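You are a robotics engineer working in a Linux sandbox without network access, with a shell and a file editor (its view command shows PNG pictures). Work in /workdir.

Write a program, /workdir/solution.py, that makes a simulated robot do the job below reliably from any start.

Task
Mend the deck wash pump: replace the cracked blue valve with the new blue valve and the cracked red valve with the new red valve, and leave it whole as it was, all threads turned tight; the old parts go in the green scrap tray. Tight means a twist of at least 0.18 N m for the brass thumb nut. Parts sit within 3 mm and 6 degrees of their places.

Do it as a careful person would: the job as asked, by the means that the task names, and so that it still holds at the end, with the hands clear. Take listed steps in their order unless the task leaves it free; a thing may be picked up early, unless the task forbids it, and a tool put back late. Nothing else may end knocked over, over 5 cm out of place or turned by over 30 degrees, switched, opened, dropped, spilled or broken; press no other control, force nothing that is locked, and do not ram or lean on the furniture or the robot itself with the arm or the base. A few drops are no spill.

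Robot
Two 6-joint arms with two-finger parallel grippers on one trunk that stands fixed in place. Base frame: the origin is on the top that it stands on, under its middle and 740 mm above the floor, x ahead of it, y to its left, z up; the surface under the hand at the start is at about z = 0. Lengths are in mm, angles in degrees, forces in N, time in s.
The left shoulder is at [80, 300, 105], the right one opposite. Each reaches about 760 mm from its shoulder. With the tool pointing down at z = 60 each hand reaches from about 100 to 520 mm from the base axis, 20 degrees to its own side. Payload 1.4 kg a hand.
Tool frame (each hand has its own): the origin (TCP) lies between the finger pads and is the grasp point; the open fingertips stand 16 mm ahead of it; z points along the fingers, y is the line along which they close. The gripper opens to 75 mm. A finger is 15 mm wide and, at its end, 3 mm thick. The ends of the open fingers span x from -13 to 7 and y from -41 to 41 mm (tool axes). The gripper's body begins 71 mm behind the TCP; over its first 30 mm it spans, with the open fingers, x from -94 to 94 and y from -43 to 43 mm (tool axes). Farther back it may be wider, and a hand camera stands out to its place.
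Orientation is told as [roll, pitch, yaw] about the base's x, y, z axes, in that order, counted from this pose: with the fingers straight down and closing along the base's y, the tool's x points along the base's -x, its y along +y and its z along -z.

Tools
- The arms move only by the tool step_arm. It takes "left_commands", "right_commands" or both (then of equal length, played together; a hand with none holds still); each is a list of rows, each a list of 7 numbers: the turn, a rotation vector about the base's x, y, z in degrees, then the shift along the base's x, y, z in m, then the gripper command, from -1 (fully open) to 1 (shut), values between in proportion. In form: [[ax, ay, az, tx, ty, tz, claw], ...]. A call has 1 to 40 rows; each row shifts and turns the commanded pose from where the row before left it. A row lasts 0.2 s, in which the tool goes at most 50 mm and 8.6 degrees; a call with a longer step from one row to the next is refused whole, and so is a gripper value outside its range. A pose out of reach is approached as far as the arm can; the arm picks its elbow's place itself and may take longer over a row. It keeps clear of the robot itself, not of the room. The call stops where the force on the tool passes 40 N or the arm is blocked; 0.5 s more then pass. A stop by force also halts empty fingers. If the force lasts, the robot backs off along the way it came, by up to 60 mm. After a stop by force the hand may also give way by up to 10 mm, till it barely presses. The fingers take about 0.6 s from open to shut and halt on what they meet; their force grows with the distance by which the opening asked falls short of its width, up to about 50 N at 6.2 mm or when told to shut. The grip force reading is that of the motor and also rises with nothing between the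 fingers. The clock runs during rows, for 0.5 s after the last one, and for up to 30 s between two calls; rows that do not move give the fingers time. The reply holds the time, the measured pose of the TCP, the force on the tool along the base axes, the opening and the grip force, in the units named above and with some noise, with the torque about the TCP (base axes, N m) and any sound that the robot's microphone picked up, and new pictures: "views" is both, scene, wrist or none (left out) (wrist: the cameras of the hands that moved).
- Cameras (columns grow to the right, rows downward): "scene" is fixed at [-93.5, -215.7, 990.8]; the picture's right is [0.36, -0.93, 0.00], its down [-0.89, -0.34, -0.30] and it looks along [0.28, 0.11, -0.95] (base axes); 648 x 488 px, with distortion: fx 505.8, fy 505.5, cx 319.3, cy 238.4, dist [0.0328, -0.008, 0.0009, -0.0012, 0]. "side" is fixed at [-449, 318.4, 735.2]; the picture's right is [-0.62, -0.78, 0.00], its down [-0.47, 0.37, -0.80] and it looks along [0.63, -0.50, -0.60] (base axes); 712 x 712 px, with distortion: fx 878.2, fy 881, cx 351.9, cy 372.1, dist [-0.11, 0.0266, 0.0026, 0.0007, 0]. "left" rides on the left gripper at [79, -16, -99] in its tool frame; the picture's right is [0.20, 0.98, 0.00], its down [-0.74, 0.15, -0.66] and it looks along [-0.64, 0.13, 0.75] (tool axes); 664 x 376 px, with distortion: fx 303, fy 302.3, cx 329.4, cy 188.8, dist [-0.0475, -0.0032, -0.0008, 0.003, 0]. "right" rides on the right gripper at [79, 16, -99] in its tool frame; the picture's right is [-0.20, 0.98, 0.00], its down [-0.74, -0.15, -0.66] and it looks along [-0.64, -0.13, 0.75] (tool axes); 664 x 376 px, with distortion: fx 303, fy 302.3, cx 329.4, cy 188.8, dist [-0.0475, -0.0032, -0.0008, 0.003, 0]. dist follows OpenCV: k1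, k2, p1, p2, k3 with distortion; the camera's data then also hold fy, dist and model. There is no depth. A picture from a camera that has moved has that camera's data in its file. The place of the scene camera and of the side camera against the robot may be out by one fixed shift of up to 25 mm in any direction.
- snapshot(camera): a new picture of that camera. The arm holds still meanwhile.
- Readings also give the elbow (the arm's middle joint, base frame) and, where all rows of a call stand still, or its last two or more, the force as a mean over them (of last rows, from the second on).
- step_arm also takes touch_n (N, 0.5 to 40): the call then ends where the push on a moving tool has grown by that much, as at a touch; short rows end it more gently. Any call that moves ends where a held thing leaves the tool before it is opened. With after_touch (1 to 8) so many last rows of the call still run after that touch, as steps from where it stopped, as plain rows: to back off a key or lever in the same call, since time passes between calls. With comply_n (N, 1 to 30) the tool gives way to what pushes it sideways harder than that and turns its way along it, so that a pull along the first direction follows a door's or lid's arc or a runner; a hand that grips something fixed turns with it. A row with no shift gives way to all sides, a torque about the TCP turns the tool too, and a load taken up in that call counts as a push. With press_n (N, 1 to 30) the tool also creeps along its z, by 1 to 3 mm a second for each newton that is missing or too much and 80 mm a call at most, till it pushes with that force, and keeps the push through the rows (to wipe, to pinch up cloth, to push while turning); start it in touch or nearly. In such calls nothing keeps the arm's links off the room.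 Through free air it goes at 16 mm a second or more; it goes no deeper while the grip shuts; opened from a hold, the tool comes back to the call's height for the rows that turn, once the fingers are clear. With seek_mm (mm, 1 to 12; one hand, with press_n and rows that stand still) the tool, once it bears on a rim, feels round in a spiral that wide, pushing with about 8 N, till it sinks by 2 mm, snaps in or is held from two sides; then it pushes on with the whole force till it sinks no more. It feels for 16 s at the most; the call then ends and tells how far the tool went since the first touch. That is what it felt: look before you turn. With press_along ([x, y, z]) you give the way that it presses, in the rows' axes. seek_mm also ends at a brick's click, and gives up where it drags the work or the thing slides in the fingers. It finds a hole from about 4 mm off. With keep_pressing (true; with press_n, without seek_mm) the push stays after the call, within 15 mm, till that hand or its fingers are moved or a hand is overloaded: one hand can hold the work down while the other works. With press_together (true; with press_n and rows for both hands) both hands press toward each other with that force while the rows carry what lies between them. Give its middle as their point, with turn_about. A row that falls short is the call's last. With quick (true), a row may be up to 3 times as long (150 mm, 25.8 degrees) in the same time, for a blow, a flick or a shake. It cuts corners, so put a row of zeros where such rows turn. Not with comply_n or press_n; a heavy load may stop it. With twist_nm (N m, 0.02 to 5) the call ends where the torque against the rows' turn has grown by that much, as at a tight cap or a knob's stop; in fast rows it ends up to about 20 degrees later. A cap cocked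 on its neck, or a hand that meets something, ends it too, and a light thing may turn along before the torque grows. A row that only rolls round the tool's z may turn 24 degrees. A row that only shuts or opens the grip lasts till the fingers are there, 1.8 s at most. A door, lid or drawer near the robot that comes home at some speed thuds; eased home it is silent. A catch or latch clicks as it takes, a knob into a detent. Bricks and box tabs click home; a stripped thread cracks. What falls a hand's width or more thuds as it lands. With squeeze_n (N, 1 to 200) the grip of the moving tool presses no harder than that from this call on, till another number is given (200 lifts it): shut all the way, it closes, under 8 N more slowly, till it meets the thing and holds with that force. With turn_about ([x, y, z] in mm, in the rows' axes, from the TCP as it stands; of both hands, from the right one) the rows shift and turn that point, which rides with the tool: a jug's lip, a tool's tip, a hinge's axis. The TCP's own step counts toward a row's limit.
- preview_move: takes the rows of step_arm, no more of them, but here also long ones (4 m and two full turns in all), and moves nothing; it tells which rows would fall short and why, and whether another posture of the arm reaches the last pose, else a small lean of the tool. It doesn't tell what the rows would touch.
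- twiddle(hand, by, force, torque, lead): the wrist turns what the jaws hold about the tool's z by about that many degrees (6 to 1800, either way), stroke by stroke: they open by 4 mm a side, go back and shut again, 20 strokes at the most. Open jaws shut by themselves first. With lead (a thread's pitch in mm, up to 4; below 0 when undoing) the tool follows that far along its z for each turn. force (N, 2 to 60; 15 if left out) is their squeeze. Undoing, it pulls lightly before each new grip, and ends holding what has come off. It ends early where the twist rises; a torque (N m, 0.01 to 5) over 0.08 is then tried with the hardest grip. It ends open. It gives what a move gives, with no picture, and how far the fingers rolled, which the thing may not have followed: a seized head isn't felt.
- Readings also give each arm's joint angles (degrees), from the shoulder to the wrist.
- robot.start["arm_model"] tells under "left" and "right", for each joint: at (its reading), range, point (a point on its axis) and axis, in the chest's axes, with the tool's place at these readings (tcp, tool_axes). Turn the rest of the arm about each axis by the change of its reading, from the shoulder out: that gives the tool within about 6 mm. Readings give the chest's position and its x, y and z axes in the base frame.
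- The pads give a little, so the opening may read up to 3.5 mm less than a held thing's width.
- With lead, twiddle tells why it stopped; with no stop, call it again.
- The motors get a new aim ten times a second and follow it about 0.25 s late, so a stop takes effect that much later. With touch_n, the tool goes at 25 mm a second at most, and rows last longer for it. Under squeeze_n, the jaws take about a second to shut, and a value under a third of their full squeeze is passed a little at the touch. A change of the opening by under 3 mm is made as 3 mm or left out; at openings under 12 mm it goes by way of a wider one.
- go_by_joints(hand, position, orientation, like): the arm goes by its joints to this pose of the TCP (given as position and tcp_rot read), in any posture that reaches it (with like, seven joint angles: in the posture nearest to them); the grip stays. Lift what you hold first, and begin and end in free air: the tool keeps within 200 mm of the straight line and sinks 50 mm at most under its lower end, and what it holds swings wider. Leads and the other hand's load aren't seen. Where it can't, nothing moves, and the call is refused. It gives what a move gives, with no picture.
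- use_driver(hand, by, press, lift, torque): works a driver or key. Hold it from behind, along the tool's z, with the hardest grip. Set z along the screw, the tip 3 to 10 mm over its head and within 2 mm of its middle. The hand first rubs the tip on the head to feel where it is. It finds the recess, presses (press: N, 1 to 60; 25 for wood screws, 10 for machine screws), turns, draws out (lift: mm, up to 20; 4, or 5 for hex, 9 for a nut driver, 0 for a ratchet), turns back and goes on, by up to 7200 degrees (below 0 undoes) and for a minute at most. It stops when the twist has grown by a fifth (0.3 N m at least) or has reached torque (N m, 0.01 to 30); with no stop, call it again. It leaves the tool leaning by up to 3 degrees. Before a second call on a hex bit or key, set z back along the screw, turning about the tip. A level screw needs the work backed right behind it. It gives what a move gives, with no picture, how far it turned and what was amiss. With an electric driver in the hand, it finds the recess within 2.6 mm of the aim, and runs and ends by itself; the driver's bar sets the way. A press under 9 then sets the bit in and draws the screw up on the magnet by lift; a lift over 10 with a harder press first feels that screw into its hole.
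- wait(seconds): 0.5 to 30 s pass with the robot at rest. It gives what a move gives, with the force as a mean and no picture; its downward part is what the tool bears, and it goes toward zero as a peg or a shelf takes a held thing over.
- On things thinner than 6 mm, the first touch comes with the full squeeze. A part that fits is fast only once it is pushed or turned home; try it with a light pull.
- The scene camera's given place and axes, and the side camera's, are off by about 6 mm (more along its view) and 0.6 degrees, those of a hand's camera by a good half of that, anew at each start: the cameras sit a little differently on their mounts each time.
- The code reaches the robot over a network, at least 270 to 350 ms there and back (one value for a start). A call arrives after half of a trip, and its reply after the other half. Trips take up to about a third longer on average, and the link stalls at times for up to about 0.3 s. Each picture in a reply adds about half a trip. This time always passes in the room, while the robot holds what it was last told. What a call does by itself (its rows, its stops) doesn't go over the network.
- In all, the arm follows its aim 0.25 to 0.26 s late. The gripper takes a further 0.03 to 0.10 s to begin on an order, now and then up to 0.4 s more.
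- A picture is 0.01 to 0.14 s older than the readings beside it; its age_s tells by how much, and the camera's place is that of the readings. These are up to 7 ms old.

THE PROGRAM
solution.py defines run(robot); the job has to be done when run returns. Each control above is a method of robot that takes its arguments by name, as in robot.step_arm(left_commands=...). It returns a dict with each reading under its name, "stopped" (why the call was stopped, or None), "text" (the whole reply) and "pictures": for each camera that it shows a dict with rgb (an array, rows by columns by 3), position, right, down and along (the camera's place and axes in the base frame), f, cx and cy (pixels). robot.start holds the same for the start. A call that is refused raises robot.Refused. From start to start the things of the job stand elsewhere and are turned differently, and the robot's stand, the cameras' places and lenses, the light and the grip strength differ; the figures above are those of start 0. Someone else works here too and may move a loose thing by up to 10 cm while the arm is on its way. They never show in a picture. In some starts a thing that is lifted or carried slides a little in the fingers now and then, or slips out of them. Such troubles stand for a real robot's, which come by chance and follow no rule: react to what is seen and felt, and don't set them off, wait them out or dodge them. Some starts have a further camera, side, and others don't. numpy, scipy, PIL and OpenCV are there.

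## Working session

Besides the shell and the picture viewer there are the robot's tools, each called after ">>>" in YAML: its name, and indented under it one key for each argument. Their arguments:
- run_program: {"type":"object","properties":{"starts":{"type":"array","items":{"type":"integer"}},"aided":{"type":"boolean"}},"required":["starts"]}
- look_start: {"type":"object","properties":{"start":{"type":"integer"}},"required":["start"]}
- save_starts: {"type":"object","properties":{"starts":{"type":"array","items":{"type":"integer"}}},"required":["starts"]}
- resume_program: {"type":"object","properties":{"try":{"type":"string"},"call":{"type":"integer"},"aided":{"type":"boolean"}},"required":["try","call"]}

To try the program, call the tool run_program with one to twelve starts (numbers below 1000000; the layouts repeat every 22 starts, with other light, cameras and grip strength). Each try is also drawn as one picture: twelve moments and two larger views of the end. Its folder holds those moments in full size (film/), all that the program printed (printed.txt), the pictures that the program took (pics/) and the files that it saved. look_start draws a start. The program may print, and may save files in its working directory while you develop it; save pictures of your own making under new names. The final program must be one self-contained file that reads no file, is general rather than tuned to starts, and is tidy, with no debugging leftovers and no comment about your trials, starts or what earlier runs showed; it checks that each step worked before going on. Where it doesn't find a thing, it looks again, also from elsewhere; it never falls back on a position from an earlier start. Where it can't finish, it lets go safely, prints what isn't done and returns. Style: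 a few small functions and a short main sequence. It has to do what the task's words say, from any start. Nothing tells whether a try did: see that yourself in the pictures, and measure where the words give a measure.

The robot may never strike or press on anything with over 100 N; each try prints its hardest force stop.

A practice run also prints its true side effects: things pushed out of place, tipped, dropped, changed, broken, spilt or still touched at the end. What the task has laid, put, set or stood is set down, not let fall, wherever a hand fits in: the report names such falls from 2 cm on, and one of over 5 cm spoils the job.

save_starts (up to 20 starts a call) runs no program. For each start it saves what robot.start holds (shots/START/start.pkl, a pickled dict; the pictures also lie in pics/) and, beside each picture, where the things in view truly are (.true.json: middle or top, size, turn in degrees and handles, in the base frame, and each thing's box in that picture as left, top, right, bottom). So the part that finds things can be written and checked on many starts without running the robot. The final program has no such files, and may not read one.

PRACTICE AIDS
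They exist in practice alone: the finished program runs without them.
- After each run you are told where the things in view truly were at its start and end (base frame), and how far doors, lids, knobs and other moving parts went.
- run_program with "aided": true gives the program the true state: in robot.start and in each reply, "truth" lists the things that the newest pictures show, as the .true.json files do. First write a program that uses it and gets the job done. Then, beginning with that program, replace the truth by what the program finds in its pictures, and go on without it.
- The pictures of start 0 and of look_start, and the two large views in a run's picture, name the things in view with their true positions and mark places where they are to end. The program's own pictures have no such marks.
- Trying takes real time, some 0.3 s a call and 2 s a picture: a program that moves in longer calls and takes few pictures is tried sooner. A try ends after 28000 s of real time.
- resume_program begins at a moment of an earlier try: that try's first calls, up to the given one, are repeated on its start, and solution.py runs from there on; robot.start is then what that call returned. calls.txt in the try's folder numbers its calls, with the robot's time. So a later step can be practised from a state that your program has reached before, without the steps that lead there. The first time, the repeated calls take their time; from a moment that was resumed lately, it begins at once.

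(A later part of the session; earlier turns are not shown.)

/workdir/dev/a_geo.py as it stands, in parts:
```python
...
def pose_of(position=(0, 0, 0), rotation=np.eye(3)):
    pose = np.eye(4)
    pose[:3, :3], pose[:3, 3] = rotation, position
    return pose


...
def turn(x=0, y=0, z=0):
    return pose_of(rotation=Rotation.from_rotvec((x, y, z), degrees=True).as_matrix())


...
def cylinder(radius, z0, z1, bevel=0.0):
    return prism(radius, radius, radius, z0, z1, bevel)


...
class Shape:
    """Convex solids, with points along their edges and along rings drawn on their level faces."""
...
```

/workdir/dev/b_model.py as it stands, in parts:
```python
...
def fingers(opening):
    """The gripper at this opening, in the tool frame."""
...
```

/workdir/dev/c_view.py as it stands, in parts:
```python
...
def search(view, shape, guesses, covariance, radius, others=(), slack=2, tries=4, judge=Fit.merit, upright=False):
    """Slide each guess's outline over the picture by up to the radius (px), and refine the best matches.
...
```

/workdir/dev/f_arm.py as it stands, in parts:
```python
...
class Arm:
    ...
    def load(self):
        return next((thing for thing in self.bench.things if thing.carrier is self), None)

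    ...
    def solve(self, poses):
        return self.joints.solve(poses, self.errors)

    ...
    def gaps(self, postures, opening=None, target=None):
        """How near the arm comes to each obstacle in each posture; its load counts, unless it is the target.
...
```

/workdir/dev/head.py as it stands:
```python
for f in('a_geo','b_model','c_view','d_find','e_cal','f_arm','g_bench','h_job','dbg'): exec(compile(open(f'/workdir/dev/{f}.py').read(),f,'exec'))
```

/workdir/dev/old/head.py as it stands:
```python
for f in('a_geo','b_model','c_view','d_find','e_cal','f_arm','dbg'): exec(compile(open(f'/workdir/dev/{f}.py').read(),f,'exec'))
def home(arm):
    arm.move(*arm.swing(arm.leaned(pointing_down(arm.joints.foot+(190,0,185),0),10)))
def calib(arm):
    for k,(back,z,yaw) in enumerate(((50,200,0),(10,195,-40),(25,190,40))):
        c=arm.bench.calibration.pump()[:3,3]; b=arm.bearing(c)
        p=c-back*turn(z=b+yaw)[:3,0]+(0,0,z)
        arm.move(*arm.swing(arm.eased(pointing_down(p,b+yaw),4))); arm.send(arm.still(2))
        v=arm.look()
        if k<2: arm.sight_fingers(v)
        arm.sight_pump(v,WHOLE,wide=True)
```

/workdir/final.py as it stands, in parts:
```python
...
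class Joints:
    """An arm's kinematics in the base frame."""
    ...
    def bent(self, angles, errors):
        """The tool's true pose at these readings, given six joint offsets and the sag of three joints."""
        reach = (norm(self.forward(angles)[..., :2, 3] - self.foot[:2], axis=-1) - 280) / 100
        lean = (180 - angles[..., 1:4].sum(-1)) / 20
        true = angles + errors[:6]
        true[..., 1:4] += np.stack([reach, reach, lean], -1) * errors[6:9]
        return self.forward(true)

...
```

```bash
cd /workdir; grep -v "preview" runs/022_start15/out.txt | sed -n '/STEP 2/,$p' | cut -c1-190 | head -48; echo; grep -B8 -A6 "^level" runs/022_start19/out.txt | tail -15 | cut -c1-190
```

```text
STEP 2 park new blue valve
  #48 step r 19  t85.5 p[121.1, -230.0, 72.0] F[0.4, 0.5, 0.2] Mz -0.01 w20.8 
  #49 step r 2  t86.8 p[118.8, -230.9, 71.8] F[1.2, 0.5, 0.9] Mz 0.0 w20.8 
  #50 step r 2  t88.0 p[118.8, -230.9, 71.8] F[1.7, 0.1, 0.1] Mz 0.01 w20.8 
  #51 step r 2  t89.2 p[118.8, -230.9, 71.7] F[0.3, 0.0, 0.2] Mz -0.01 w20.8 
[d018 #52] new blue valve 0.56 38 col 0.89 t0 d [-4.76 -9.45 -0.  ] true [117.0, -250.0, 13.0] y-93 t0 err [-9.6 -3.  -0.5]
  #53 step r 4  t91.2 p[118.7, -230.9, 71.7] F[-0.4, 0.2, 0.0] Mz 0.02 w20.8 right hand out of reach, approached as far as the arm can: row 1 (row 1: the arm would meet the robot's body; sho
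  #54 step r 4  t92.2 p[118.7, -230.9, 71.7] F[0.3, -0.5, 0.0] Mz 0.01 w20.8 right hand out of reach, approached as far as the arm can: row 1 (row 1: the arm would meet the robot's body; sho
  #55 step r 4  t93.3 p[118.7, -230.9, 71.7] F[0.1, 0.8, 0.2] Mz 0.02 w20.8 right hand out of reach, approached as far as the arm can: row 1 (row 1: the arm would meet the robot's body; shor
[d019 #56] new blue valve 0.57 42 col 0.89 t0 d [ 0.04 -0.02 -0.  ] true [117.0, -250.0, 13.0] y-93 t0 err [-9.6 -3.1 -0.5]
TROUBLE the new blue valve is too near the robot for this grasp
  #58 step r 1  t95.7 p[118.6, -231.2, 71.4] F[1.1, 0.1, -0.2] Mz -0.01 w41.6 
  #59 step r 6  t97.7 p[119.5, -231.2, 109.2] F[0.5, 0.7, -1.4] Mz 0.0 w41.6 
TROUBLE the right hand finds no way in for the new blue valve
  #70 step r 1  t105.5 p[119.6, -231.1, 109.3] F[0.0, 0.2, 1.2] Mz 0.0 w41.6 
  #71 step r 7  t107.6 p[118.6, -234.7, 150.2] F[0.1, 0.4, -0.2] Mz 0.0 w41.6 right hand out of reach, approached as far as the arm can: row 6 (row 6: joint 4 at its end (1 is at the shoulde
  #73 step r 8  t110.4 p[224.5, -297.9, 196.2] F[-0.6, -0.4, -0.3] Mz -0.02 w41.6 
  #75 step r 12  t114.1 p[107.4, -461.0, 193.5] F[-0.4, -1.1, 0.2] Mz 0.04 w41.6 
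  #76 step l 1  t115.2 p[227.3, 297.6, 196.1] F[-0.3, 0.2, 0.1] Mz 0.0 w75.2 
  #79 step l 7  t118.8 p[200.1, 180.8, 196.8] F[0.9, -0.1, -0.4] Mz -0.04 w75.2 
[d020 #80] bare
TROUBLE the left hand finds no way in for the new blue valve
  #111 step l 1  t137.0 p[200.5, 180.4, 196.1] F[-0.9, 0.3, -0.6] Mz 0.02 w42.0 
  #113 step l 7  t139.6 p[229.4, 300.6, 196.3] F[-0.4, -0.7, -1.0] Mz 0.0 w42.0 
TROUBLE the right hand finds no way in for the new blue valve
  #124 step r 1  t147.5 p[107.4, -460.8, 193.6] F[0.1, 1.3, 0.1] Mz -0.01 w41.6 
  #126 step r 12  t151.3 p[228.3, -302.4, 197.4] F[0.2, 0.3, 0.5] Mz -0.03 w41.6 
  #128 step r 12  t155.1 p[104.0, -463.0, 193.4] F[-0.7, 0.8, -1.1] Mz 0.03 w41.6 
  #154 step l 28  t175.7 p[130.1, -247.1, 67.9] F[-0.8, 1.4, -0.5] Mz 0.02 w20.8 
  #155 step l 2  t177.0 p[131.5, -249.1, 69.5] F[0.2, 0.6, -0.1] Mz -0.03 w20.8 
  #156 step l 2  t178.2 p[130.7, -248.9, 69.2] F[0.5, -1.2, 0.2] Mz 0.02 w20.8 
[d021 #157] new blue valve 0.31 36 col 0.86 t0 d [ 0.13  7.8  -0.  ] true [117.0, -250.0, 13.0] y-93 t0 err [-9.5  4.7 -0.5]
  #158 step l 2  t180.4 p[130.4, -240.5, 61.2] F[1.2, -3.0, 0.5] Mz 0.04 w20.8 
  #159 step l 2  t181.7 p[131.8, -242.8, 65.4] F[-1.2, 3.4, -0.2] Mz 0.02 w20.8 
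  #160 step l 2  t182.9 p[130.6, -238.4, 58.5] F[1.8, -3.1, 1.2] Mz 0.01 w20.8 
[d022 #161] new blue valve 0.34 37 col 0.83 t0 d [1.06 2.03 0.  ] true [117.0, -250.0, 13.0] y-93 t0 err [-8.4  6.8 -0.5]
  #163 step l 2  t185.4 p[131.0, -238.8, 63.1] F[0.1, 0.5, -0.6] Mz 0.01 w20.8 
  #164 step l 2  t186.6 p[131.8, -239.6, 64.4] F[-1.7, 2.5, -0.6] Mz -0.03 w20.8 
  #165 step l 2  t187.9 p[131.0, -239.0, 60.8] F[1.3, -3.0, 1.4] Mz -0.02 w20.8 
  #166 step l 13 {'touch_n': 6} t191.4 p[132.2, -237.9, 30.2] F[0.3, -0.2, -0.8] Mz 0.02 w20.8 
level False -7.680178665485485 [ 0.3   0.06 -0.41  9.51 -2.16  8.35]
TROUBLE the fingers do not feel the new blue valve where it seems to be
  #167 step l 1  t192.6 p[132.7, -239.6, 33.3] F[-1.6, 2.2, 0.9] Mz 0.0 w42.0 
  #168 step l 5  t194.5 p[133.2, -239.4, 71.9] F[-1.8, 1.9, -0.1] Mz -0.01 w42.0 
  #169 step l 1  t195.7 p[133.5, -239.4, 72.4] F[-0.8, 3.4, -0.9] Mz 0.01 w75.2 
  #172 step l 34  t204.8 p[152.7, 141.7, 197.6] F[-0.3, 1.0, 0.6] Mz 0.01 w75.2 
[d023 #173] bare
[d024 #173] new blue valve 0.00 0 col 0.00 t0 d [0. 0. 0.] true [116.0, -250.0, 13.0] y-93 t0 err [ 32.7 255.5  89.5]

  #77 step r 2  t166.9 p[19.9, -148.0, 106.5] F[-1.1, -0.3, 0.2] Mz -0.01 w20.8 
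[d029 #78] new red valve 0.43 32 col 0.89 t0 d [-1.5  -1.25 -0.  ] true [46.0, -176.0, 13.0] y-67 t0 err [-16.2   8.   -0.5]
  #79 step r 6  t169.8 p[17.3, -148.3, 52.1] F[-0.4, -0.6, -1.3] Mz -0.02 w20.8 
[d030 #80] new red valve 0.43 36 col 0.90 t0 d [-0.28 -1.48 -0.  ] true [46.0, -176.0, 13.0] y-67 t0 err [-16.5   6.5  -0.5]
  #82 step r 2  t172.3 p[16.5, -148.6, 50.7] F[0.4, 1.8, 1.5] Mz 0.02 w20.8 
  #83 step r 2  t173.6 p[16.6, -149.3, 49.4] F[1.0, 1.6, 0.5] Mz 0.01 w20.8 
  #84 step r 2  t174.8 p[16.1, -149.7, 49.1] F[0.7, 1.2, -1.0] Mz 0.03 w20.5 
  #85 step r 13 {'touch_n': 6} t177.8 p[13.3, -142.7, 30.5] F[-1.2, 0.4, 2.1] Mz -0.01 w20.8 stopped in row 11 (right hand): the force on the tool changed by as much as was asked (hand on th
level True 3.3093622160235725 [ 1.37 -0.86  0.17 -4.91 -6.65  1.79]
  #86 step r 4  t179.5 p[13.5, -145.6, 35.3] F[0.0, -0.2, -0.2] Mz -0.01 w20.5 
[d031 #87] new red valve 0.33 32 col 0.88 t0 d [ 2.68  2.29 -0.  ] true [47.0, -172.0, 13.0] y-66 t0 err [-14.8   4.8   2.8]
  #88 step r 5 {'touch_n': 8} t182.2 p[14.7, -146.3, 35.5] F[-1.2, 1.8, 2.1] Mz -0.04 w20.5 
grasp miss [ 0.41 -1.39  0.09 -5.01 -0.45  0.09] lean [-0. -0.] lift 105
  #89 step r 1 {'squeeze_n': 30} t183.6 p[16.9, -148.9, 35.3] F[-0.8, -0.3, -0.2] Mz 0.01 w12.5 
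  #90 step r 16  t187.7 p[21.7, -156.7, 136.6] F[0.8, -0.7, -1.9] Mz 0.02 w12.5 
```

```bash
cd /workdir; grep -h "valve.*err" runs/022_start11/out.txt | sed 's/.*true//' | sed -n '1p;5p;6p;9p;10p;12p'; cat > dev/t_prev7.py <<'E'
import os,sys,re; os.makedirs('/tmp/off',exist_ok=True); os.chdir('/tmp/off'); exec(open('/workdir/dev/head.py').read())
d=pickle.load(open('/workdir/runs/022_start11/state2.pkl','rb')); cal=d['cal'][0]; print(cal[:9],cal[15:24],cal[30:]); foot=np.array([60,-300,0.])
J={s:Joints(d['model'][s],np.array([0,0,105.])) for s in('left','right')}; D={'left':[],'right':[]}
for s,side,X,G,q,g,n,tx in pickle.load(open('/workdir/runs/021_start11/prev.dat','rb')):
    m=re.search(r'\(row (\d+): ([^;]*)',tx)
    if not m or 'body' in m[2] and (side=='left' and min(g[-3:])>8 or side=='right' and min(g[-14:-12])>8 and min(g[-3:])>5) and int(m[1])>=n-1: D[side].append((q,bool(m)))
sk=fingers(20).skin; sk=sk[sk[:,2]>-72]
H={'box':Shape([],plain=[box((-36,36),(-100,100),(0,45))]),'box20':Shape([],plain=[box((-36,36),(-100,100),(0,20))]),'plate':Shape([],plain=[box((-36,36),(-100,100),(0,2)),cylinder(35,0,67)]),'hull':Shape([],plain=[np.vstack([box((-36,36),(-100,100),(0,2)),cylinder(35,67,67)])])}
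for side in D:
  Q=np.array([q for q,b in D[side]]); bad=np.array([b for q,b in D[side]]); print(side,len(Q),bad.sum())
  def score(g):
    o=np.argsort(g); c=np.cumsum(np.where(bad[o],1,-1)); i=c.argmax(); return int(bad.sum()-c[i]),round(float(g[o][i]))
  for nm,e in [('told',np.zeros(9))]+[(f'cal{j:+}',cal[15*(side=='left'):][:9]+np.eye(9)[0]*j) for j in(-3,-1.5,0,1.5,3)]:
    T=J[side].bent(Q,e); P=sk@T[:,:3,:3].transpose(0,2,1)+T[:,None,:3,3]-foot
    print('  ',nm,{k:score(np.min(h.gaps(P),0)) for k,h in H.items()})
E
python dev/t_prev7.py
```

```text
 [87.0, -175.0, 13.0] y-128 t0 err [11.2 -6.  -0.5]
 [49.0, -79.0, 13.0] y-100 t0 err [2.6 0.3 5.1]
 [45.0, -77.0, 144.0] y-100 t0 err [ 5.7 -1.6  5.8]
 [87.0, -175.0, 13.0] y-128 t0 err [ 3.8 -1.7 -0.5]
 [87.0, -175.0, 13.0] y-128 t0 err [ 3.7 -1.3 -0.5]
 [87.0, -173.0, 56.0] y-129 t0 err [ 4.7 -1.1  4.4]
[ 0.8   0.27  0.28 -1.74  1.85  0.9   0.14  0.06  0.01] [-0.79  0.39  0.37 -0.21  1.75  3.47  0.22  0.13  0.01] [-101.01  166.65  -46.79]
left 185 88
   told {'box': (35, 7), 'box20': (50, 10), 'plate': (60, 14), 'hull': (56, 9)}
   cal-3 {'box': (52, 39), 'box20': (54, 41), 'plate': (49, 41), 'hull': (46, 36)}
   cal-1.5 {'box': (53, 26), 'box20': (53, 29), 'plate': (68, 31), 'hull': (56, 26)}
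   cal+0 {'box': (34, 15), 'box20': (37, 16), 'plate': (50, 19), 'hull': (52, 17)}
   cal+1.5 {'box': (41, 2), 'box20': (52, 6), 'plate': (64, 10), 'hull': (61, 3)}
   cal+3 {'box': (47, -10), 'box20': (64, -5), 'plate': (67, 0), 'hull': (54, -11)}
right 129 69
   told {'box': (37, 9), 'box20': (42, 13), 'plate': (36, 13), 'hull': (58, 22)}
   cal-3 {'box': (25, 16), 'box20': (35, 17), 'plate': (39, 19), 'hull': (41, 22)}
   cal-1.5 {'box': (30, 15), 'box20': (42, 20), 'plate': (41, 20), 'hull': (47, 22)}
   cal+0 {'box': (34, 14), 'box20': (50, 19), 'plate': (47, 20), 'hull': (56, 23)}
   cal+1.5 {'box': (38, 13), 'box20': (55, 21), 'plate': (57, 21), 'hull': (59, 23)}
   cal+3 {'box': (44, 12), 'box20': (60, 9), 'plate': (60, 22), 'hull': (60, 24)}
```

```bash
cd /workdir; cat > dev/t_cmd.py <<'E'
import os,sys,re; os.makedirs('/tmp/off',exist_ok=True); os.chdir('/tmp/off'); exec(open('/workdir/dev/head.py').read())
f=open(f'/workdir/runs/{sys.argv[1]}/log.pkl','rb'); a,b=map(int,sys.argv[2:4]); C={}; i=-1; np.set_printoptions(precision=1)
P=lambda r,h:pose_of(r[h+'_position'],Rotation.from_euler('xyz',r[h+'_tcp_rot'],degrees=True).as_matrix())@TOOL_DOWN
while i<b:
    n,k,r=pickle.load(f); i+=1
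    if n=='start': C={h:P(r,h) for h in('left','right')}; J={s:Joints(r['arm_model'][s],np.array(r['chest position'])) for s in C}
    if n=='step_arm':
        h='left' if 'left_commands' in k else 'right'; T=C[h]
        for w in k[h+'_commands']: T[:3,:3]=turn(*w[:3])[:3,:3]@T[:3,:3]; T[:3,3]+=np.array(w[3:6])*1000
        if i>=a:
            q=np.array(r[h+'_joint angles'])[J[h].used]; print(i,'cmd',T[:3,3],'told-cmd',(P(r,h)-T)[:3,3],'q',q,'dq',q-J[h].solve([T],np.zeros(15))[0],(r['stopped'] or '')[40:140])
        if r['stopped'] or 'out of reach' in r['text']: C[h]=P(r,h)
E
python dev/t_cmd.py 022_start19 75 90; python dev/t_cmd.py 022_start15 154 166
```

```text
75 cmd [  17.6 -149.3  134.2] told-cmd [ 1.9 -1.6  0.2] q [116.7 -24.3 121.   79.   88.9 -50.3] dq [-0.4 -0.3  0.1  0.3 -0.  -0. ] 
76 cmd [  17.3 -147.   106.9] told-cmd [ 1.1 -0.8 -0.2] q [116.6 -24.1 127.2  72.5  88.9 -50.4] dq [-0.1  0.2 -0.   0.2  0.1  0.3] 
77 cmd [  17.8 -147.5  107.1] told-cmd [ 2.1 -0.5 -0.6] q [116.  -24.5 127.5  72.5  88.8 -50.7] dq [-0.5  0.1  0.2  0.2  0.1  0.2] 
79 cmd [  15.2 -148.5   52.3] told-cmd [ 2.1  0.2 -0.2] q [116.7 -23.5 139.3  59.3  88.7 -50.6] dq [-0.7 -0.2  0.2  0.1  0.1 -0.3] 
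82 cmd [  14.7 -150.6   50.1] told-cmd [1.8 2.  0.6] q [117.  -23.6 139.6  58.8  88.7 -50.5] dq [-0.8 -0.3 -0.  -0.1  0.1 -0.8] 
83 cmd [  14.9 -152.7   49.3] told-cmd [1.7 3.4 0.1] q [117.2 -23.1 139.7  58.7  88.8 -50.1] dq [-0.8 -0.1  0.  -0.5  0.2 -1.1] 
84 cmd [  15.  -153.6   49.5] told-cmd [ 1.1  3.9 -0.4] q [117.4 -23.  139.7  58.7  88.8 -50. ] dq [-0.7  0.1  0.  -0.7  0.2 -1.2] 
85 cmd [  15.1 -153.7   21.1] told-cmd [-1.8 11.   9.4] q [117.3 -21.5 143.2  52.1  89.  -49.6] dq [-0.7 -0.6 -1.9  0.4  0.4 -1. ] e on the tool changed by as much as was asked (hand on the robot's body); the commanded pose now lie
86 cmd [  16.6 -150.5   36.1] told-cmd [-3.1  4.9 -0.8] q [117.2 -22.2 142.4  54.   88.5 -49.7] dq [-0.1  0.1  0.  -1.3 -0.2  0. ] 
88 cmd [  22.7 -152.8   35.9] told-cmd [-8.   6.5 -0.4] q [116.5 -22.5 142.5  54.2  87.9 -50.5] dq [ 0.4 -0.3  0.  -2.2 -1.1  0.6] 
89 cmd [  22.7 -152.8   35.9] told-cmd [-5.8  3.9 -0.6] q [116.4 -22.2 142.4  55.   88.1 -50.6] dq [ 0.3  0.  -0.1 -1.4 -0.9  0.5] 
90 cmd [  23.4 -154.3  137.5] told-cmd [-1.7 -2.4 -0.9] q [116.4 -24.6 120.7  80.9  88.5 -50.7] dq [ 0.3 -0.1  0.2  0.2 -0.5  0.4] 
154 cmd [ 131.  -250.4   67.9] told-cmd [-0.9  3.3 -0. ] q [ 73.1  63.7  25.9  77.   43.3 -79.1] dq [-106.9 -116.3 -154.1 -103.  -136.7 -259.1] 
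155 cmd [ 131.7 -251.5   69.7] told-cmd [-0.2  2.4 -0.2] q [ 73.   67.9  17.4  81.5  43.  -79.6] dq [-107.  -112.1 -162.6  -98.5 -137.  -259.6] 
156 cmd [ 131.3 -250.9   69.8] told-cmd [-0.6  2.  -0.6] q [ 73.   68.5  16.2  82.3  42.9 -79.5] dq [-107.  -111.5 -163.8  -97.7 -137.1 -259.5] 
158 cmd [ 131.3 -242.8   63.5] told-cmd [-0.9  2.3 -2.3] q [ 72.8  59.8  35.2  72.5  42.8 -79.7] dq [ 0.1 -0.8  1.9 -0.7  0.4  0.1] 
159 cmd [ 131.5 -242.8   64.5] told-cmd [ 0.3 -0.   0.9] q [ 72.7  60.   33.9  72.8  42.8 -79.7] dq [ 0.  -0.1 -0.  -0.   0.4  0.1] 
160 cmd [ 130.4 -240.5   62.2] told-cmd [ 0.2  2.1 -3.7] q [ 72.7  58.6  38.   71.   42.8 -79.7] dq [-0.  -0.5  1.6 -0.6  0.3 -0. ] 
163 cmd [ 131.5 -240.5   64.6] told-cmd [-0.5  1.7 -1.5] q [ 72.7  57.8  38.6  70.5  42.8 -79.7] dq [ 0.  -0.7  1.6 -0.7  0.2  0.1] 
164 cmd [ 131.9 -240.4   63.4] told-cmd [-0.1  0.8  1. ] q [ 72.6  57.9  38.2  70.5  42.8 -79.7] dq [ 0.  -0.7  1.2 -0.8  0.2  0.2] 
165 cmd [ 131.8 -239.2   59.9] told-cmd [-0.8  0.2  0.9] q [ 72.7  58.5  37.9  70.9  42.8 -79.7] dq [ 0.1 -0.3  0.4 -0.3  0.1  0.3] 
166 cmd [ 132.4 -239.4   31.4] told-cmd [-0.2  1.5 -1.2] q [ 72.5  57.7  46.1  63.8  42.8 -79.8] dq [-0.  -0.2  0.6 -0.2  0.1  0.3] 
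```

```bash
cd /workdir; wc -l dev/*.py | tail -40; cat solution.py; cat dev/a_geo.py dev/b_model.py
```

```text
    41 dev/lib.py
    13 dev/mont.py
    16 dev/off.py
    23 dev/p_prev.py
    21 dev/rect.py
    38 dev/replay.py
    86 dev/sfm.py
     6 dev/sub.py
    37 dev/t_body.py
    26 dev/t_cal.py
    26 dev/t_case.py
    12 dev/t_cmd.py
    19 dev/t_cover.py
    31 dev/t_fit.py
     7 dev/t_hue.py
    12 dev/t_leaf.py
    14 dev/t_mask.py
    15 dev/t_one.py
    31 dev/t_parts.py
    23 dev/t_plan.py
    12 dev/t_prev.py
    23 dev/t_prev2.py
    22 dev/t_prev3.py
    39 dev/t_prev4.py
    15 dev/t_prev5.py
    19 dev/t_prev6.py
    15 dev/t_prev7.py
    10 dev/t_scene.py
    52 dev/t_smoke.py
     9 dev/t_track.py
    25 dev/t_two.py
    25 dev/t_valve.py
    26 dev/t_wide.py
     7 dev/t_x.py
     9 dev/tab.py
     7 dev/top.py
     7 dev/tri0.py
    54 dev/x_nut.py
    18 dev/x_prev.py
  2791 total
exec(open('/workdir/dev/head.py').read())
def run(robot):
    dev_run(robot,steps=lambda b:plan(b)[:2]+[(park,b.right,v) for v in b.new])
import contextlib
import functools
import itertools
from collections import Counter, namedtuple

import cv2
import numpy as np
from scipy.optimize import least_squares
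from scipy.spatial import ConvexHull
from scipy.spatial.transform import Rotation

# ---------------------------------------------------------------- poses

inv, norm = np.linalg.inv, np.linalg.norm
UP = np.array([0.0, 0.0, 1.0])
TOOL_DOWN = np.diag([-1.0, 1.0, -1.0, 1.0])


def pose_of(position=(0, 0, 0), rotation=np.eye(3)):
    pose = np.eye(4)
    pose[:3, :3], pose[:3, 3] = rotation, position
    return pose


def shift(x=0, y=0, z=0):
    return pose_of((x, y, z))


def turn(x=0, y=0, z=0):
    return pose_of(rotation=Rotation.from_rotvec((x, y, z), degrees=True).as_matrix())


def from_twist(twist):
    """The pose for a rotation vector (degrees) followed by a shift (mm)."""
    return shift(*twist[3:]) @ turn(*twist[:3])


def to_twist(pose):
    turns = Rotation.from_matrix(pose[..., :3, :3].reshape(-1, 3, 3)).as_rotvec(degrees=True)
    return np.concatenate([turns.reshape(pose[..., :3, 3].shape), pose[..., :3, 3]], -1)


def apply(pose, points):
    return np.asarray(points, float) @ pose[:3, :3].T + pose[:3, 3]


def heading(vector):
    return np.degrees(np.arctan2(vector[1], vector[0]))


def wrap(angle, period=360):
    return (angle + period / 2) % period - period / 2


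def yaw_of(pose):
    return heading(pose[:, 1]) - 90


def tilt(pose):
    return np.degrees(np.arccos(np.clip(pose[2, 2], -1, 1)))


def spread(*sigmas):
    return np.diag(np.square(np.array(sigmas, float)))


# ---------------------------------------------------------------- shapes

def prism(half_x, half_y, radius, z0, z1, bevel=0.0):
    """The corners of an upright box with rounded vertical edges and a bevelled top."""
    steps = 8 if radius > 4 else 5
    angles = np.radians((np.arange(4 * steps) + 0.5) * 90 / steps)
    ring = np.c_[np.cos(angles), np.sin(angles)]
    core = np.sign(ring) * (half_x - radius, half_y - radius)
    levels = [(radius, z0)] + [(radius - bevel * (1 - np.cos(a)), z1 - bevel * (1 - np.sin(a)))
                               for a in np.radians([0, 30, 60, 90] if bevel else [0])]
    return np.vstack([np.c_[core + ring * r, np.full(len(ring), z)] for r, z in levels])


def cylinder(radius, z0, z1, bevel=0.0):
    return prism(radius, radius, radius, z0, z1, bevel)


def hexagon(radius, z0, z1):
    angles = np.radians(np.arange(6) * 60)
    return np.array([(radius * np.cos(a), radius * np.sin(a), z) for a in angles for z in (z0, z1)])


def box(xs, ys, zs):
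    return np.array([(x, y, z) for x in xs for y in ys for z in zs], float)


def segment_distance(points, start, end):
    way = end - start
    along = np.clip(((points - start) * way).sum(-1) / (way * way).sum(-1), 0, 1)
    return norm(points - start - along[..., None] * way, axis=-1)


class Shape:
    """Convex solids, with points along their edges and along rings drawn on their level faces."""

    def __init__(self, solids, rings=(), plain=(), seamless=False):
        self.corners = [np.array(s, float) for s in [*solids, *plain]]
        hulls = [ConvexHull(c) for c in self.corners]
        self.planes = [np.unique(h.equations.round(4), axis=0) for h in hulls]
        edges = [(*h.points[np.delete(h.simplices[i], k)], h.equations[i, :3], h.equations[j, :3], False)
                 for h in hulls[:len(solids)] for i, near in enumerate(h.neighbors) for k, j in enumerate(near)
                 if j > i and h.equations[i, :3] @ h.equations[j, :3] < 0.99999]
        seams = Counter(corner for c in self.corners for corner in set(map(tuple, c)))
        edges = [e for e in edges
                 if not (seamless and e[0][2] == e[1][2] and seams[tuple(e[0])] > 1 and seams[tuple(e[1])] > 1)]
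        for x, y, z, radius in rings:
            ring = cylinder(radius, z, z) + (x, y, 0)
            facing = UP if z > 0 else -UP
            edges += [(a, b, facing, facing, True) for a, b in zip(ring[:len(ring) // 2], np.roll(ring[:len(ring) // 2], 1, 0))]
        rows = []
        for a, b, first, second, marked in edges:
            count = int(np.ceil(norm(b - a) / 2))
            sharp = marked or (first @ second < 0.6 and not seamless)
            rows += [np.r_[a + (b - a) * (i + 0.5) / count, (b - a) / count, first, second, sharp] for i in range(count)]
        self.rows = np.array(rows).reshape(-1, 13)

    def outline(self, eye):
        """The edge points, and their steps along the edge, that face an eye at this place."""
        sight = eye - self.rows[:, :3]
        first, second = ((sight * self.rows[:, k:k + 3]).sum(1) > 0 for k in (6, 9))
        rows = self.rows[(first != second) | (first & (self.rows[:, 12] > 0))]
        return rows[:, :3], rows[:, 3:6]

    def hides(self, points, eye, margin):
        """Which points the solids, grown by the margin, hide from the eye."""
        hidden = np.zeros(len(points), bool)
        for planes in self.planes:
            start = points @ planes[:, :3].T + planes[:, 3] - margin
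            rate = (eye - points) @ planes[:, :3].T + 1e-9
            crossing = -start / rate
            enter = np.where(rate < 0, crossing, 0).max(1, initial=0)
            hidden |= enter < np.where(rate > 0, crossing, 1).min(1, initial=1)
        return hidden

    def gaps(self, points, radius=0):
        """For each row of points, or of balls with this radius, about how near it comes to each solid."""
        gaps = []
        for corners, planes in zip(self.corners, self.planes):
            gap = np.maximum(corners.min(0) - points, points - corners.max(0)).max(-1)
            near = gap < radius + 25
            gap[near] = np.maximum(gap[near], (points[near] @ planes[:, :3].T + planes[:, 3]).max(-1))
            gaps.append(gap.min(-1) - radius)
        return gaps

    def skin(self):
        """Points spread over the solids' surfaces, the closer the nearer they are to the origin."""
        points = []
        for hull in map(ConvexHull, self.corners):
            for a, b, c in hull.points[hull.simplices]:
                count = int(max(norm(b - a), norm(c - a), norm(c - b)) / 5) + 1
                points += [a + ((b - a) * i + (c - a) * j) / count for i in range(count + 1) for j in range(count + 1 - i)]
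        points = np.vstack([*self.corners, points])
        cells = np.select([norm(points, axis=1) < 32, norm(points, axis=1) < 75], [5, 10], 20)[:, None]
        return points[np.unique(np.c_[points // cells, cells], axis=0, return_index=True)[1]]


# ---------------------------------------------------------------- the things, each in its own frame (mm)

STUD_X, STUD_TOP, SEAT_X, SEAT_FLOOR, BODY_TOP, HEAD_TOP = 58.0, 129.0, 23.0, 90.0, 100.0, 122.0
PORT_X, PORT_Y, PORT_Z, NUT_HEIGHT, TRAY_FLOOR = 23.0, -46.0, 88.6, 15.3, 4.0
ENDS = (-STUD_X, STUD_X)
BODY_SOLIDS = [prism(73.9, 34.05, 6.2, 77, BODY_TOP), prism(69.5, 52.1, 0.3, 8.4, 8.6), cylinder(34.2, 8.6, 77),
               *[apply(shift(x, 0, PORT_Z) @ turn(x=90), cylinder(7.6, 34, 56.8)) for x in (-PORT_X, PORT_X)]]
HEAD_SOLIDS = [prism(73.85, 27.85, 6, 0, 22), cylinder(16.7, 22, 40, bevel=1.5)]
CLOSED_SOLIDS = BODY_SOLIDS + [solid + (0, 0, BODY_TOP) for solid in HEAD_SOLIDS]

NUT = Shape([cylinder(13.55, 6, NUT_HEIGHT), cylinder(7.5, 0, 6)], rings=[(0, 0, NUT_HEIGHT, 3.46), (0, 0, 0, 3.46)])
VALVE = Shape([cylinder(12.2, 1.4, 9.6), hexagon(7.15, 9.6, 24.2)])
HEAD = Shape(HEAD_SOLIDS, rings=[(x, 0, 22, 3.46) for x in ENDS])
TRAY = Shape([prism(55, 44.7, 5.5, 0, 25)])
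TRAY_WALLS = Shape([], plain=[box(xs, ys, (0, 25)) for s in (-1, 1)
                              for xs, ys in (((-55, 55), (40 * s, 45 * s)), ((50 * s, 55 * s), (-45, 45)))])
LEAFLET = Shape([[(x, y, z) for x, z in ((0, 0), (149, 262), (193, 0)) for y in (-210, 210)]])
OPEN_PUMP = Shape(BODY_SOLIDS + [cylinder(2.8, BODY_TOP, STUD_TOP) + (x, 0, 0) for x in ENDS],
                  rings=[(x, 0, BODY_TOP, 13.26) for x in (-SEAT_X, SEAT_X)])
CLOSED_PUMP = Shape(CLOSED_SOLIDS)
WHOLE_PUMP = Shape(CLOSED_SOLIDS + [NUT.corners[0] + (x, 0, HEAD_TOP) for x in ENDS],
                   rings=[(x, 0, HEAD_TOP + NUT_HEIGHT, 3.46) for x in ENDS])

# ---------------------------------------------------------------- the robot's own shape

OPEN, FINGER_END = 75.0, 16.0
# A finger's cross sections in the tool frame: z, near x, far x, inner y, outer y.
FINGER = [(14.4, 6.2, -4.7, 0, 2.7), (0, 6.3, -17.7, 0, 5.3), (-12.5, 6.5, -29, 0.8, 7.4), (-48, 6.5, -61, 3, 22)]
WRIST = Shape([], plain=[cylinder(31, -250, -75) + (-44, 0, 0), box((74, 98), (-28, 28), (-118, -94))])
POLE_AXIS = np.array([(0.0, 0, 105), (-190, 0, 700)])
POLE = Shape([], plain=[cylinder(48, 0, 42), cylinder(30, 42, 105), np.vstack([cylinder(18, 0, 0) + end for end in POLE_AXIS])])
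ARM_BASES = Shape([], plain=[box((29, 91), (y - 95, y + 95), (0, 45)) for y in (-300, 300)])
WALL_Y = 440
TABLE = np.array([(x, y, 0.0) for x in range(-150, 400, 10) for y in range(-520, WALL_Y, 10)])


@functools.lru_cache(None)
def fingers(opening):
    """The gripper at this opening, in the tool frame."""
    solids, plain = [], [box((-94, 10), (-52, 52), (-80, -63))]
    for side in (-1, 1):
        cuts = [[(x, side * (y + opening / 2), z) for x, y in ((near, inner), (near, outer), (far, inner), (far, inner + 1))]
                for z, near, far, inner, outer in FINGER]
        solids += [a + b for a, b in zip(cuts, cuts[1:])]
        plain.append(box((7, -90), side * (np.array([3, 24]) + opening / 2), (-48, -70)))
    return Shape(solids, plain=plain, seamless=True)
```

```bash
cd /workdir; cat dev/f_arm.py
```

```text
# ---------------------------------------------------------------- moving

class Trouble(Exception):
    """A step of the job that went wrong."""


class OutOfReach(Trouble):
    """A step that the other arm may be better placed for."""


def pointing_down(position, yaw):
    """The tool upright at this place, with its camera looking toward the yaw."""
    return shift(*position) @ turn(z=yaw) @ TOOL_DOWN


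def crowding(gaps):
    return 6 * np.exp(-np.maximum(gaps, -8) / 8).sum(-1)


def likeness(pose, poses):
    """How alike (0 to 1) the poses are turned."""
    return np.exp(-norm(to_twist(inv(pose) @ poses)[:, :3], axis=1) / 20)


class Arm:
    """One arm, moved and read in true poses."""

    TUCKED = np.array([0.0, -22, 105, 84, 90, 0])
    LIFTS = np.array([0, 15, 30, 48, 75, 105, 135])

    def __init__(self, bench, side):
        self.bench, self.side, self.joints = bench, side, bench.calibration.joints[side]
        self.opening, self.goal = OPEN, self.told

    def reading(self, name):
        return self.bench.reply[f"{self.side}_{name}"]

    @property
    def angles(self):
        return np.array(self.reading("joint angles"))[self.joints.used]

    @property
    def told(self):
        rotation = Rotation.from_euler("xyz", self.reading("tcp_rot"), degrees=True).as_matrix()
        return pose_of(self.reading("position"), rotation) @ TOOL_DOWN

    @property
    def errors(self):
        return self.bench.calibration.errors(self.side)

    @property
    def pose(self):
        return self.joints.correction(self.angles, self.errors) @ self.told

    @property
    def load(self):
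        return next((thing for thing in self.bench.things if thing.carrier is self), None)

    @property
    def other(self):
        return next(arm for arm in self.bench.arms if arm is not self)

    @property
    def strained(self):
        return norm(self.reading("ft_force")) > 10

    def bearing(self, place):
        return heading(place[:2] - self.joints.foot[:2])

    def solve(self, poses):
        return self.joints.solve(poses, self.errors)

    def eased(self, pose, slack=1.0):
        """The pose, with the fingers swung outward about their tips as little as the wrist's range needs."""
        frame, leans = shift(*apply(pose, (0, 0, 8))) @ turn(z=self.bearing(pose[:, 3])), np.arange(0, 31, 6)
        wrist = self.solve([frame @ turn(y=-lean) @ inv(frame) @ pose for lean in leans])[:, 3]
        lean = np.interp(slack - self.joints.range[3, 1], -wrist, leans)
        return frame @ turn(y=-lean) @ inv(frame) @ pose

    def rows(self, postures, step=25.0, turning=8.0):
        """Rows that lead on from the last goal through these joint readings."""
        if self.joints.slack(postures).min() < -4:
            raise Trouble(f"the {self.side} arm does not reach that far")
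        rows = []
        for goal in self.joints.forward(postures):
            rotation, way = to_twist(goal @ inv(self.goal))[:3], goal[:3, 3] - self.goal[:3, 3]
            count = int(max(norm(way) / step, norm(rotation) / turning) + 1)
            rows += [[*map(float, rotation / count), *map(float, way / count / 1000), self.claw]] * count
            self.goal = goal
        return rows

    @property
    def claw(self):
        return 1 - 2 * self.opening / OPEN

    def still(self, count=1):
        return [[0.0] * 6 + [self.claw]] * count

    def send(self, rows, **options):
        """Play the rows; whether they ended at a touch or a twist that the options ask for."""
        if max(norm(row[:3]) for row in rows) > 8.5:
            options["quick"] = True
        for first in range(0, len(rows), 40):
            reply = self.bench.call("step_arm", **{f"{self.side}_commands": rows[first:first + 40]}, **options)
            stopped = reply["stopped"] or ""
            if stopped or "out of reach" in reply["text"]:
                self.goal = self.told
            if stopped:
                break
        if stopped and "asked" not in stopped:
            self.bench.call("wait", seconds=1)
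        if self.load and self.reading("grip_width") < self.load.grip.width - 7:
            raise Trouble(f"the {self.load.lose()} has left the fingers")
        if stopped and "asked" not in stopped:
            raise Trouble(stopped)
        return bool(stopped)

    def move(self, *poses, step=25.0, **options):
        return self.send(self.rows(self.solve(poses), step) + self.still(), **options)

    def rebase(self, share=1.0):
        """In free air, let the next rows also take up this share of what the soft joints have left over."""
        self.goal = self.goal @ from_twist(to_twist(inv(self.goal) @ self.told) * share)

    def settle(self, pose, within=0.9, step=12.0):
        """Go to the pose through free air, as closely as the joints' friction lets."""
        for _ in range(3):
            self.move(pose, step=step)
            miss = to_twist(inv(pose) @ self.pose)
            miss = norm(miss[3:]) + norm(miss[:3]) * 0.5
            self.rebase(1 if miss > 2.5 else 0.6)
            if miss < within:
                break

    def lower(self, pose, touch=6):
        """Go down to the pose, but stop at a touch; whether there was one."""
        way = np.linspace(0, (self.pose - pose)[2, 3], 4, endpoint=False)[::-1]
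        return self.move(*[shift(z=height) @ pose for height in way], step=2.5, touch_n=touch)

    def rise(self, height):
        """Go straight up, as far as the joints let."""
        postures = self.solve([self.eased(shift(z=z) @ self.pose) for z in np.linspace(0, height, int(abs(height) / 25) + 2)[1:]])
        postures = postures[np.logical_and.accumulate(self.joints.slack(postures) > 0)]
        if height > 0 and len(postures):
            self.goal = self.told
            self.send(self.rows(postures, 10) + self.still())
            self.rebase()

    def back_off(self):
        """After a mishap, open the fingers unless they carry something, and get clear."""
        with contextlib.suppress(Trouble):
            if not self.load:
                self.grip(max(self.opening, 42))
            self.rise(min(40, 180 - self.pose[2, 3]))

    def grip(self, opening, **options):
        self.opening = opening
        self.send(self.still(), **options)
        return self.reading("grip_width")

    def limbs(self, postures):
        """The foot, shoulder, upper arm, forearm and hand, each as two ends and a radius."""
        foot, links = self.joints.foot, self.joints.links(postures)
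        shoulder, elbow, wrist, hand = (links[k][:, None, :3] @ np.r_[self.joints.points[k], 1] for k in (1, 2, 3, 4))
        return [(foot, foot + 90 * UP, 52), (shoulder, shoulder + UP, 32), (shoulder, elbow, 12), (elbow, wrist, 45),
                (hand, self.joints.forward(postures)[:, None, :3, 3], 95)]

    def gaps(self, postures, opening=None, target=None):
        """How near the arm comes to each obstacle in each posture; its load counts, unless it is the target.

        The robot keeps clear of itself by its readings, so those gaps are reckoned without the calibration."""
        skin = [fingers(round(opening or self.reading("grip_width"))).skin, WRIST.skin]
        if self.load not in (None, target):
            skin.append(apply(self.load.local, self.load.shape.skin))
        points, told = (np.vstack(skin) @ poses[:, :3, :3].transpose(0, 2, 1) + poses[:, None, :3, 3]
                        for poses in (self.joints.bent(postures, self.errors), self.joints.forward(postures)))
        *limbs, (elbow, wrist, _), (hand, _, _) = self.limbs(postures)
        forearm = np.hstack([elbow + (wrist - elbow) * np.linspace(0, 1, 9)[:, None], hand])
        gaps = [points[..., 2].min(-1), WALL_Y - np.maximum(points[..., 1].max(-1), forearm[..., 1].max(-1) + 40)]
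        for shape, pose in self.bench.scenery(target, self.load):
            gaps += list(np.minimum(shape.gaps(apply(inv(pose), points)), shape.gaps(apply(inv(pose), forearm), 45)))
        own = [segment_distance(told, *ends).min(-1) - radius for *ends, radius in limbs + self.other.limbs(self.other.angles[None])]
        own += [segment_distance(forearm, *POLE_AXIS).min(-1) - 70, *ARM_BASES.gaps(told), *np.minimum(POLE.gaps(points), POLE.gaps(told))]
        return np.array(gaps + [gap - 7 for gap in own]).T

    def previewed(self, postures):
        """Whether the robot itself finds all these postures in reach, one after the other."""
        goal, rows = self.goal, self.rows(postures, 999, 999)
        self.goal = goal
        return "fall short" not in self.bench.call("preview_move", **{f"{self.side}_commands": rows})["text"]

    def route(self, goal, then=()):
        """Postures on a clear way to the goal, straight or by way of tucked ones; None if there is none."""
        if self.joints.slack(goal) < 0:
            return None
        start, ways = self.angles, []
        first, last = (np.r_[end[0], self.TUCKED[1:5], end[5]] for end in (start, goal))
        square = [np.r_[end[0], self.TUCKED[1:]] for end in (start, goal)]
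        for vias in ([], [first], [last], [first, last], square, [first, *square, last]):
            stations = [start, *vias, goal]
            way = np.vstack([start] + [np.linspace(a, b, int(norm((b - a) * (1, 1.3, 1.3, 1, 1, 0.4)) / 7) + 2)[1:]
                                       for a, b in zip(stations, stations[1:])])
            gaps = self.gaps(way)
            if np.all(gaps.min(0) > np.minimum(gaps[[0, -1]].min(0) - 1, 7)):
                ways.append((len(way) / 8 + crowding(gaps.min(0)), way[1:]))
        for _, way in sorted(ways, key=lambda w: w[0])[:2]:
            if self.previewed(np.vstack([way[::-1][::len(way) // 25 + 1][::-1], *then])):
                return way
        return None

    def travel(self, posture, then=()):
        """Go to the posture on a clear way, if there is one and the postures to follow are in reach too."""
        way = self.route(posture, then)
        if way is not None:
            self.send(self.rows(way, 25 if self.load else 35) + self.still())
            self.rebase()
        return way is not None

    def tuck(self, outward=0):
        """Draw the hand in, high over the table and turned by so many degrees away from the other arm, if there is room."""
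        posture = self.TUCKED + np.eye(6)[0] * outward * self.joints.sense * np.sign(self.joints.foot[1])
        if self.gaps(posture[None]).min() < 0:
            posture = self.TUCKED
        if np.abs(self.angles - posture).max() > 5:
            self.travel(posture)

    def rate(self, goals, least, opening, target):
        """For each goal, how awkward it is to come down to it from at least so high, and the postures of that way."""
        lines = self.solve([shift(z=lift) @ goal for goal in goals for lift in self.LIFTS]).reshape(len(goals), -1, 6)
        slack = np.minimum.accumulate(self.joints.slack(lines), 1)
        free = slack > 2.5
        gaps = self.gaps(np.vstack([self.angles, lines[free]]), opening, target)
        room = np.full((*free.shape, gaps.shape[1]), -1.0)
        room[free] = gaps[1:]
        room[..., 0] += 4 * free
        room = np.minimum.accumulate(room, 1)
        costs = crowding(room) + 5 / np.maximum(slack, 2.5) + (135 - self.LIFTS) / 60 + np.abs(lines[:, :1, 5]) / 80
        costs[(room.min(-1) < 0) | (self.LIFTS < least)] = np.inf
        return costs.min(1), [line[level::-1] for line, level in zip(lines, costs.argmin(1))]

    def approach(self, goals, costs, least, opening, target):
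        """Go to above the best of the goals that is in reach; its index and the height above it."""
        costs, lines = np.array(costs, float), {}
        for _ in range(80):
            while costs.argmin() not in lines:
                fresh = [k for k in np.argsort(costs, kind="stable") if k not in lines][:72]
                awkward, found = self.rate(goals[fresh], least, opening, target)
                costs[fresh] += awkward
                lines.update(zip(fresh, found))
            index = costs.argmin()
            if costs[index] == np.inf:
                break
            if self.travel(lines[index][0], lines[index][1:]):
                return index, self.LIFTS[len(lines[index]) - 1]
            costs += 3 * likeness(goals[index], goals)
            costs[index] = np.inf
        raise OutOfReach(f"the {self.side} hand finds no way in for the {target.name}")
```

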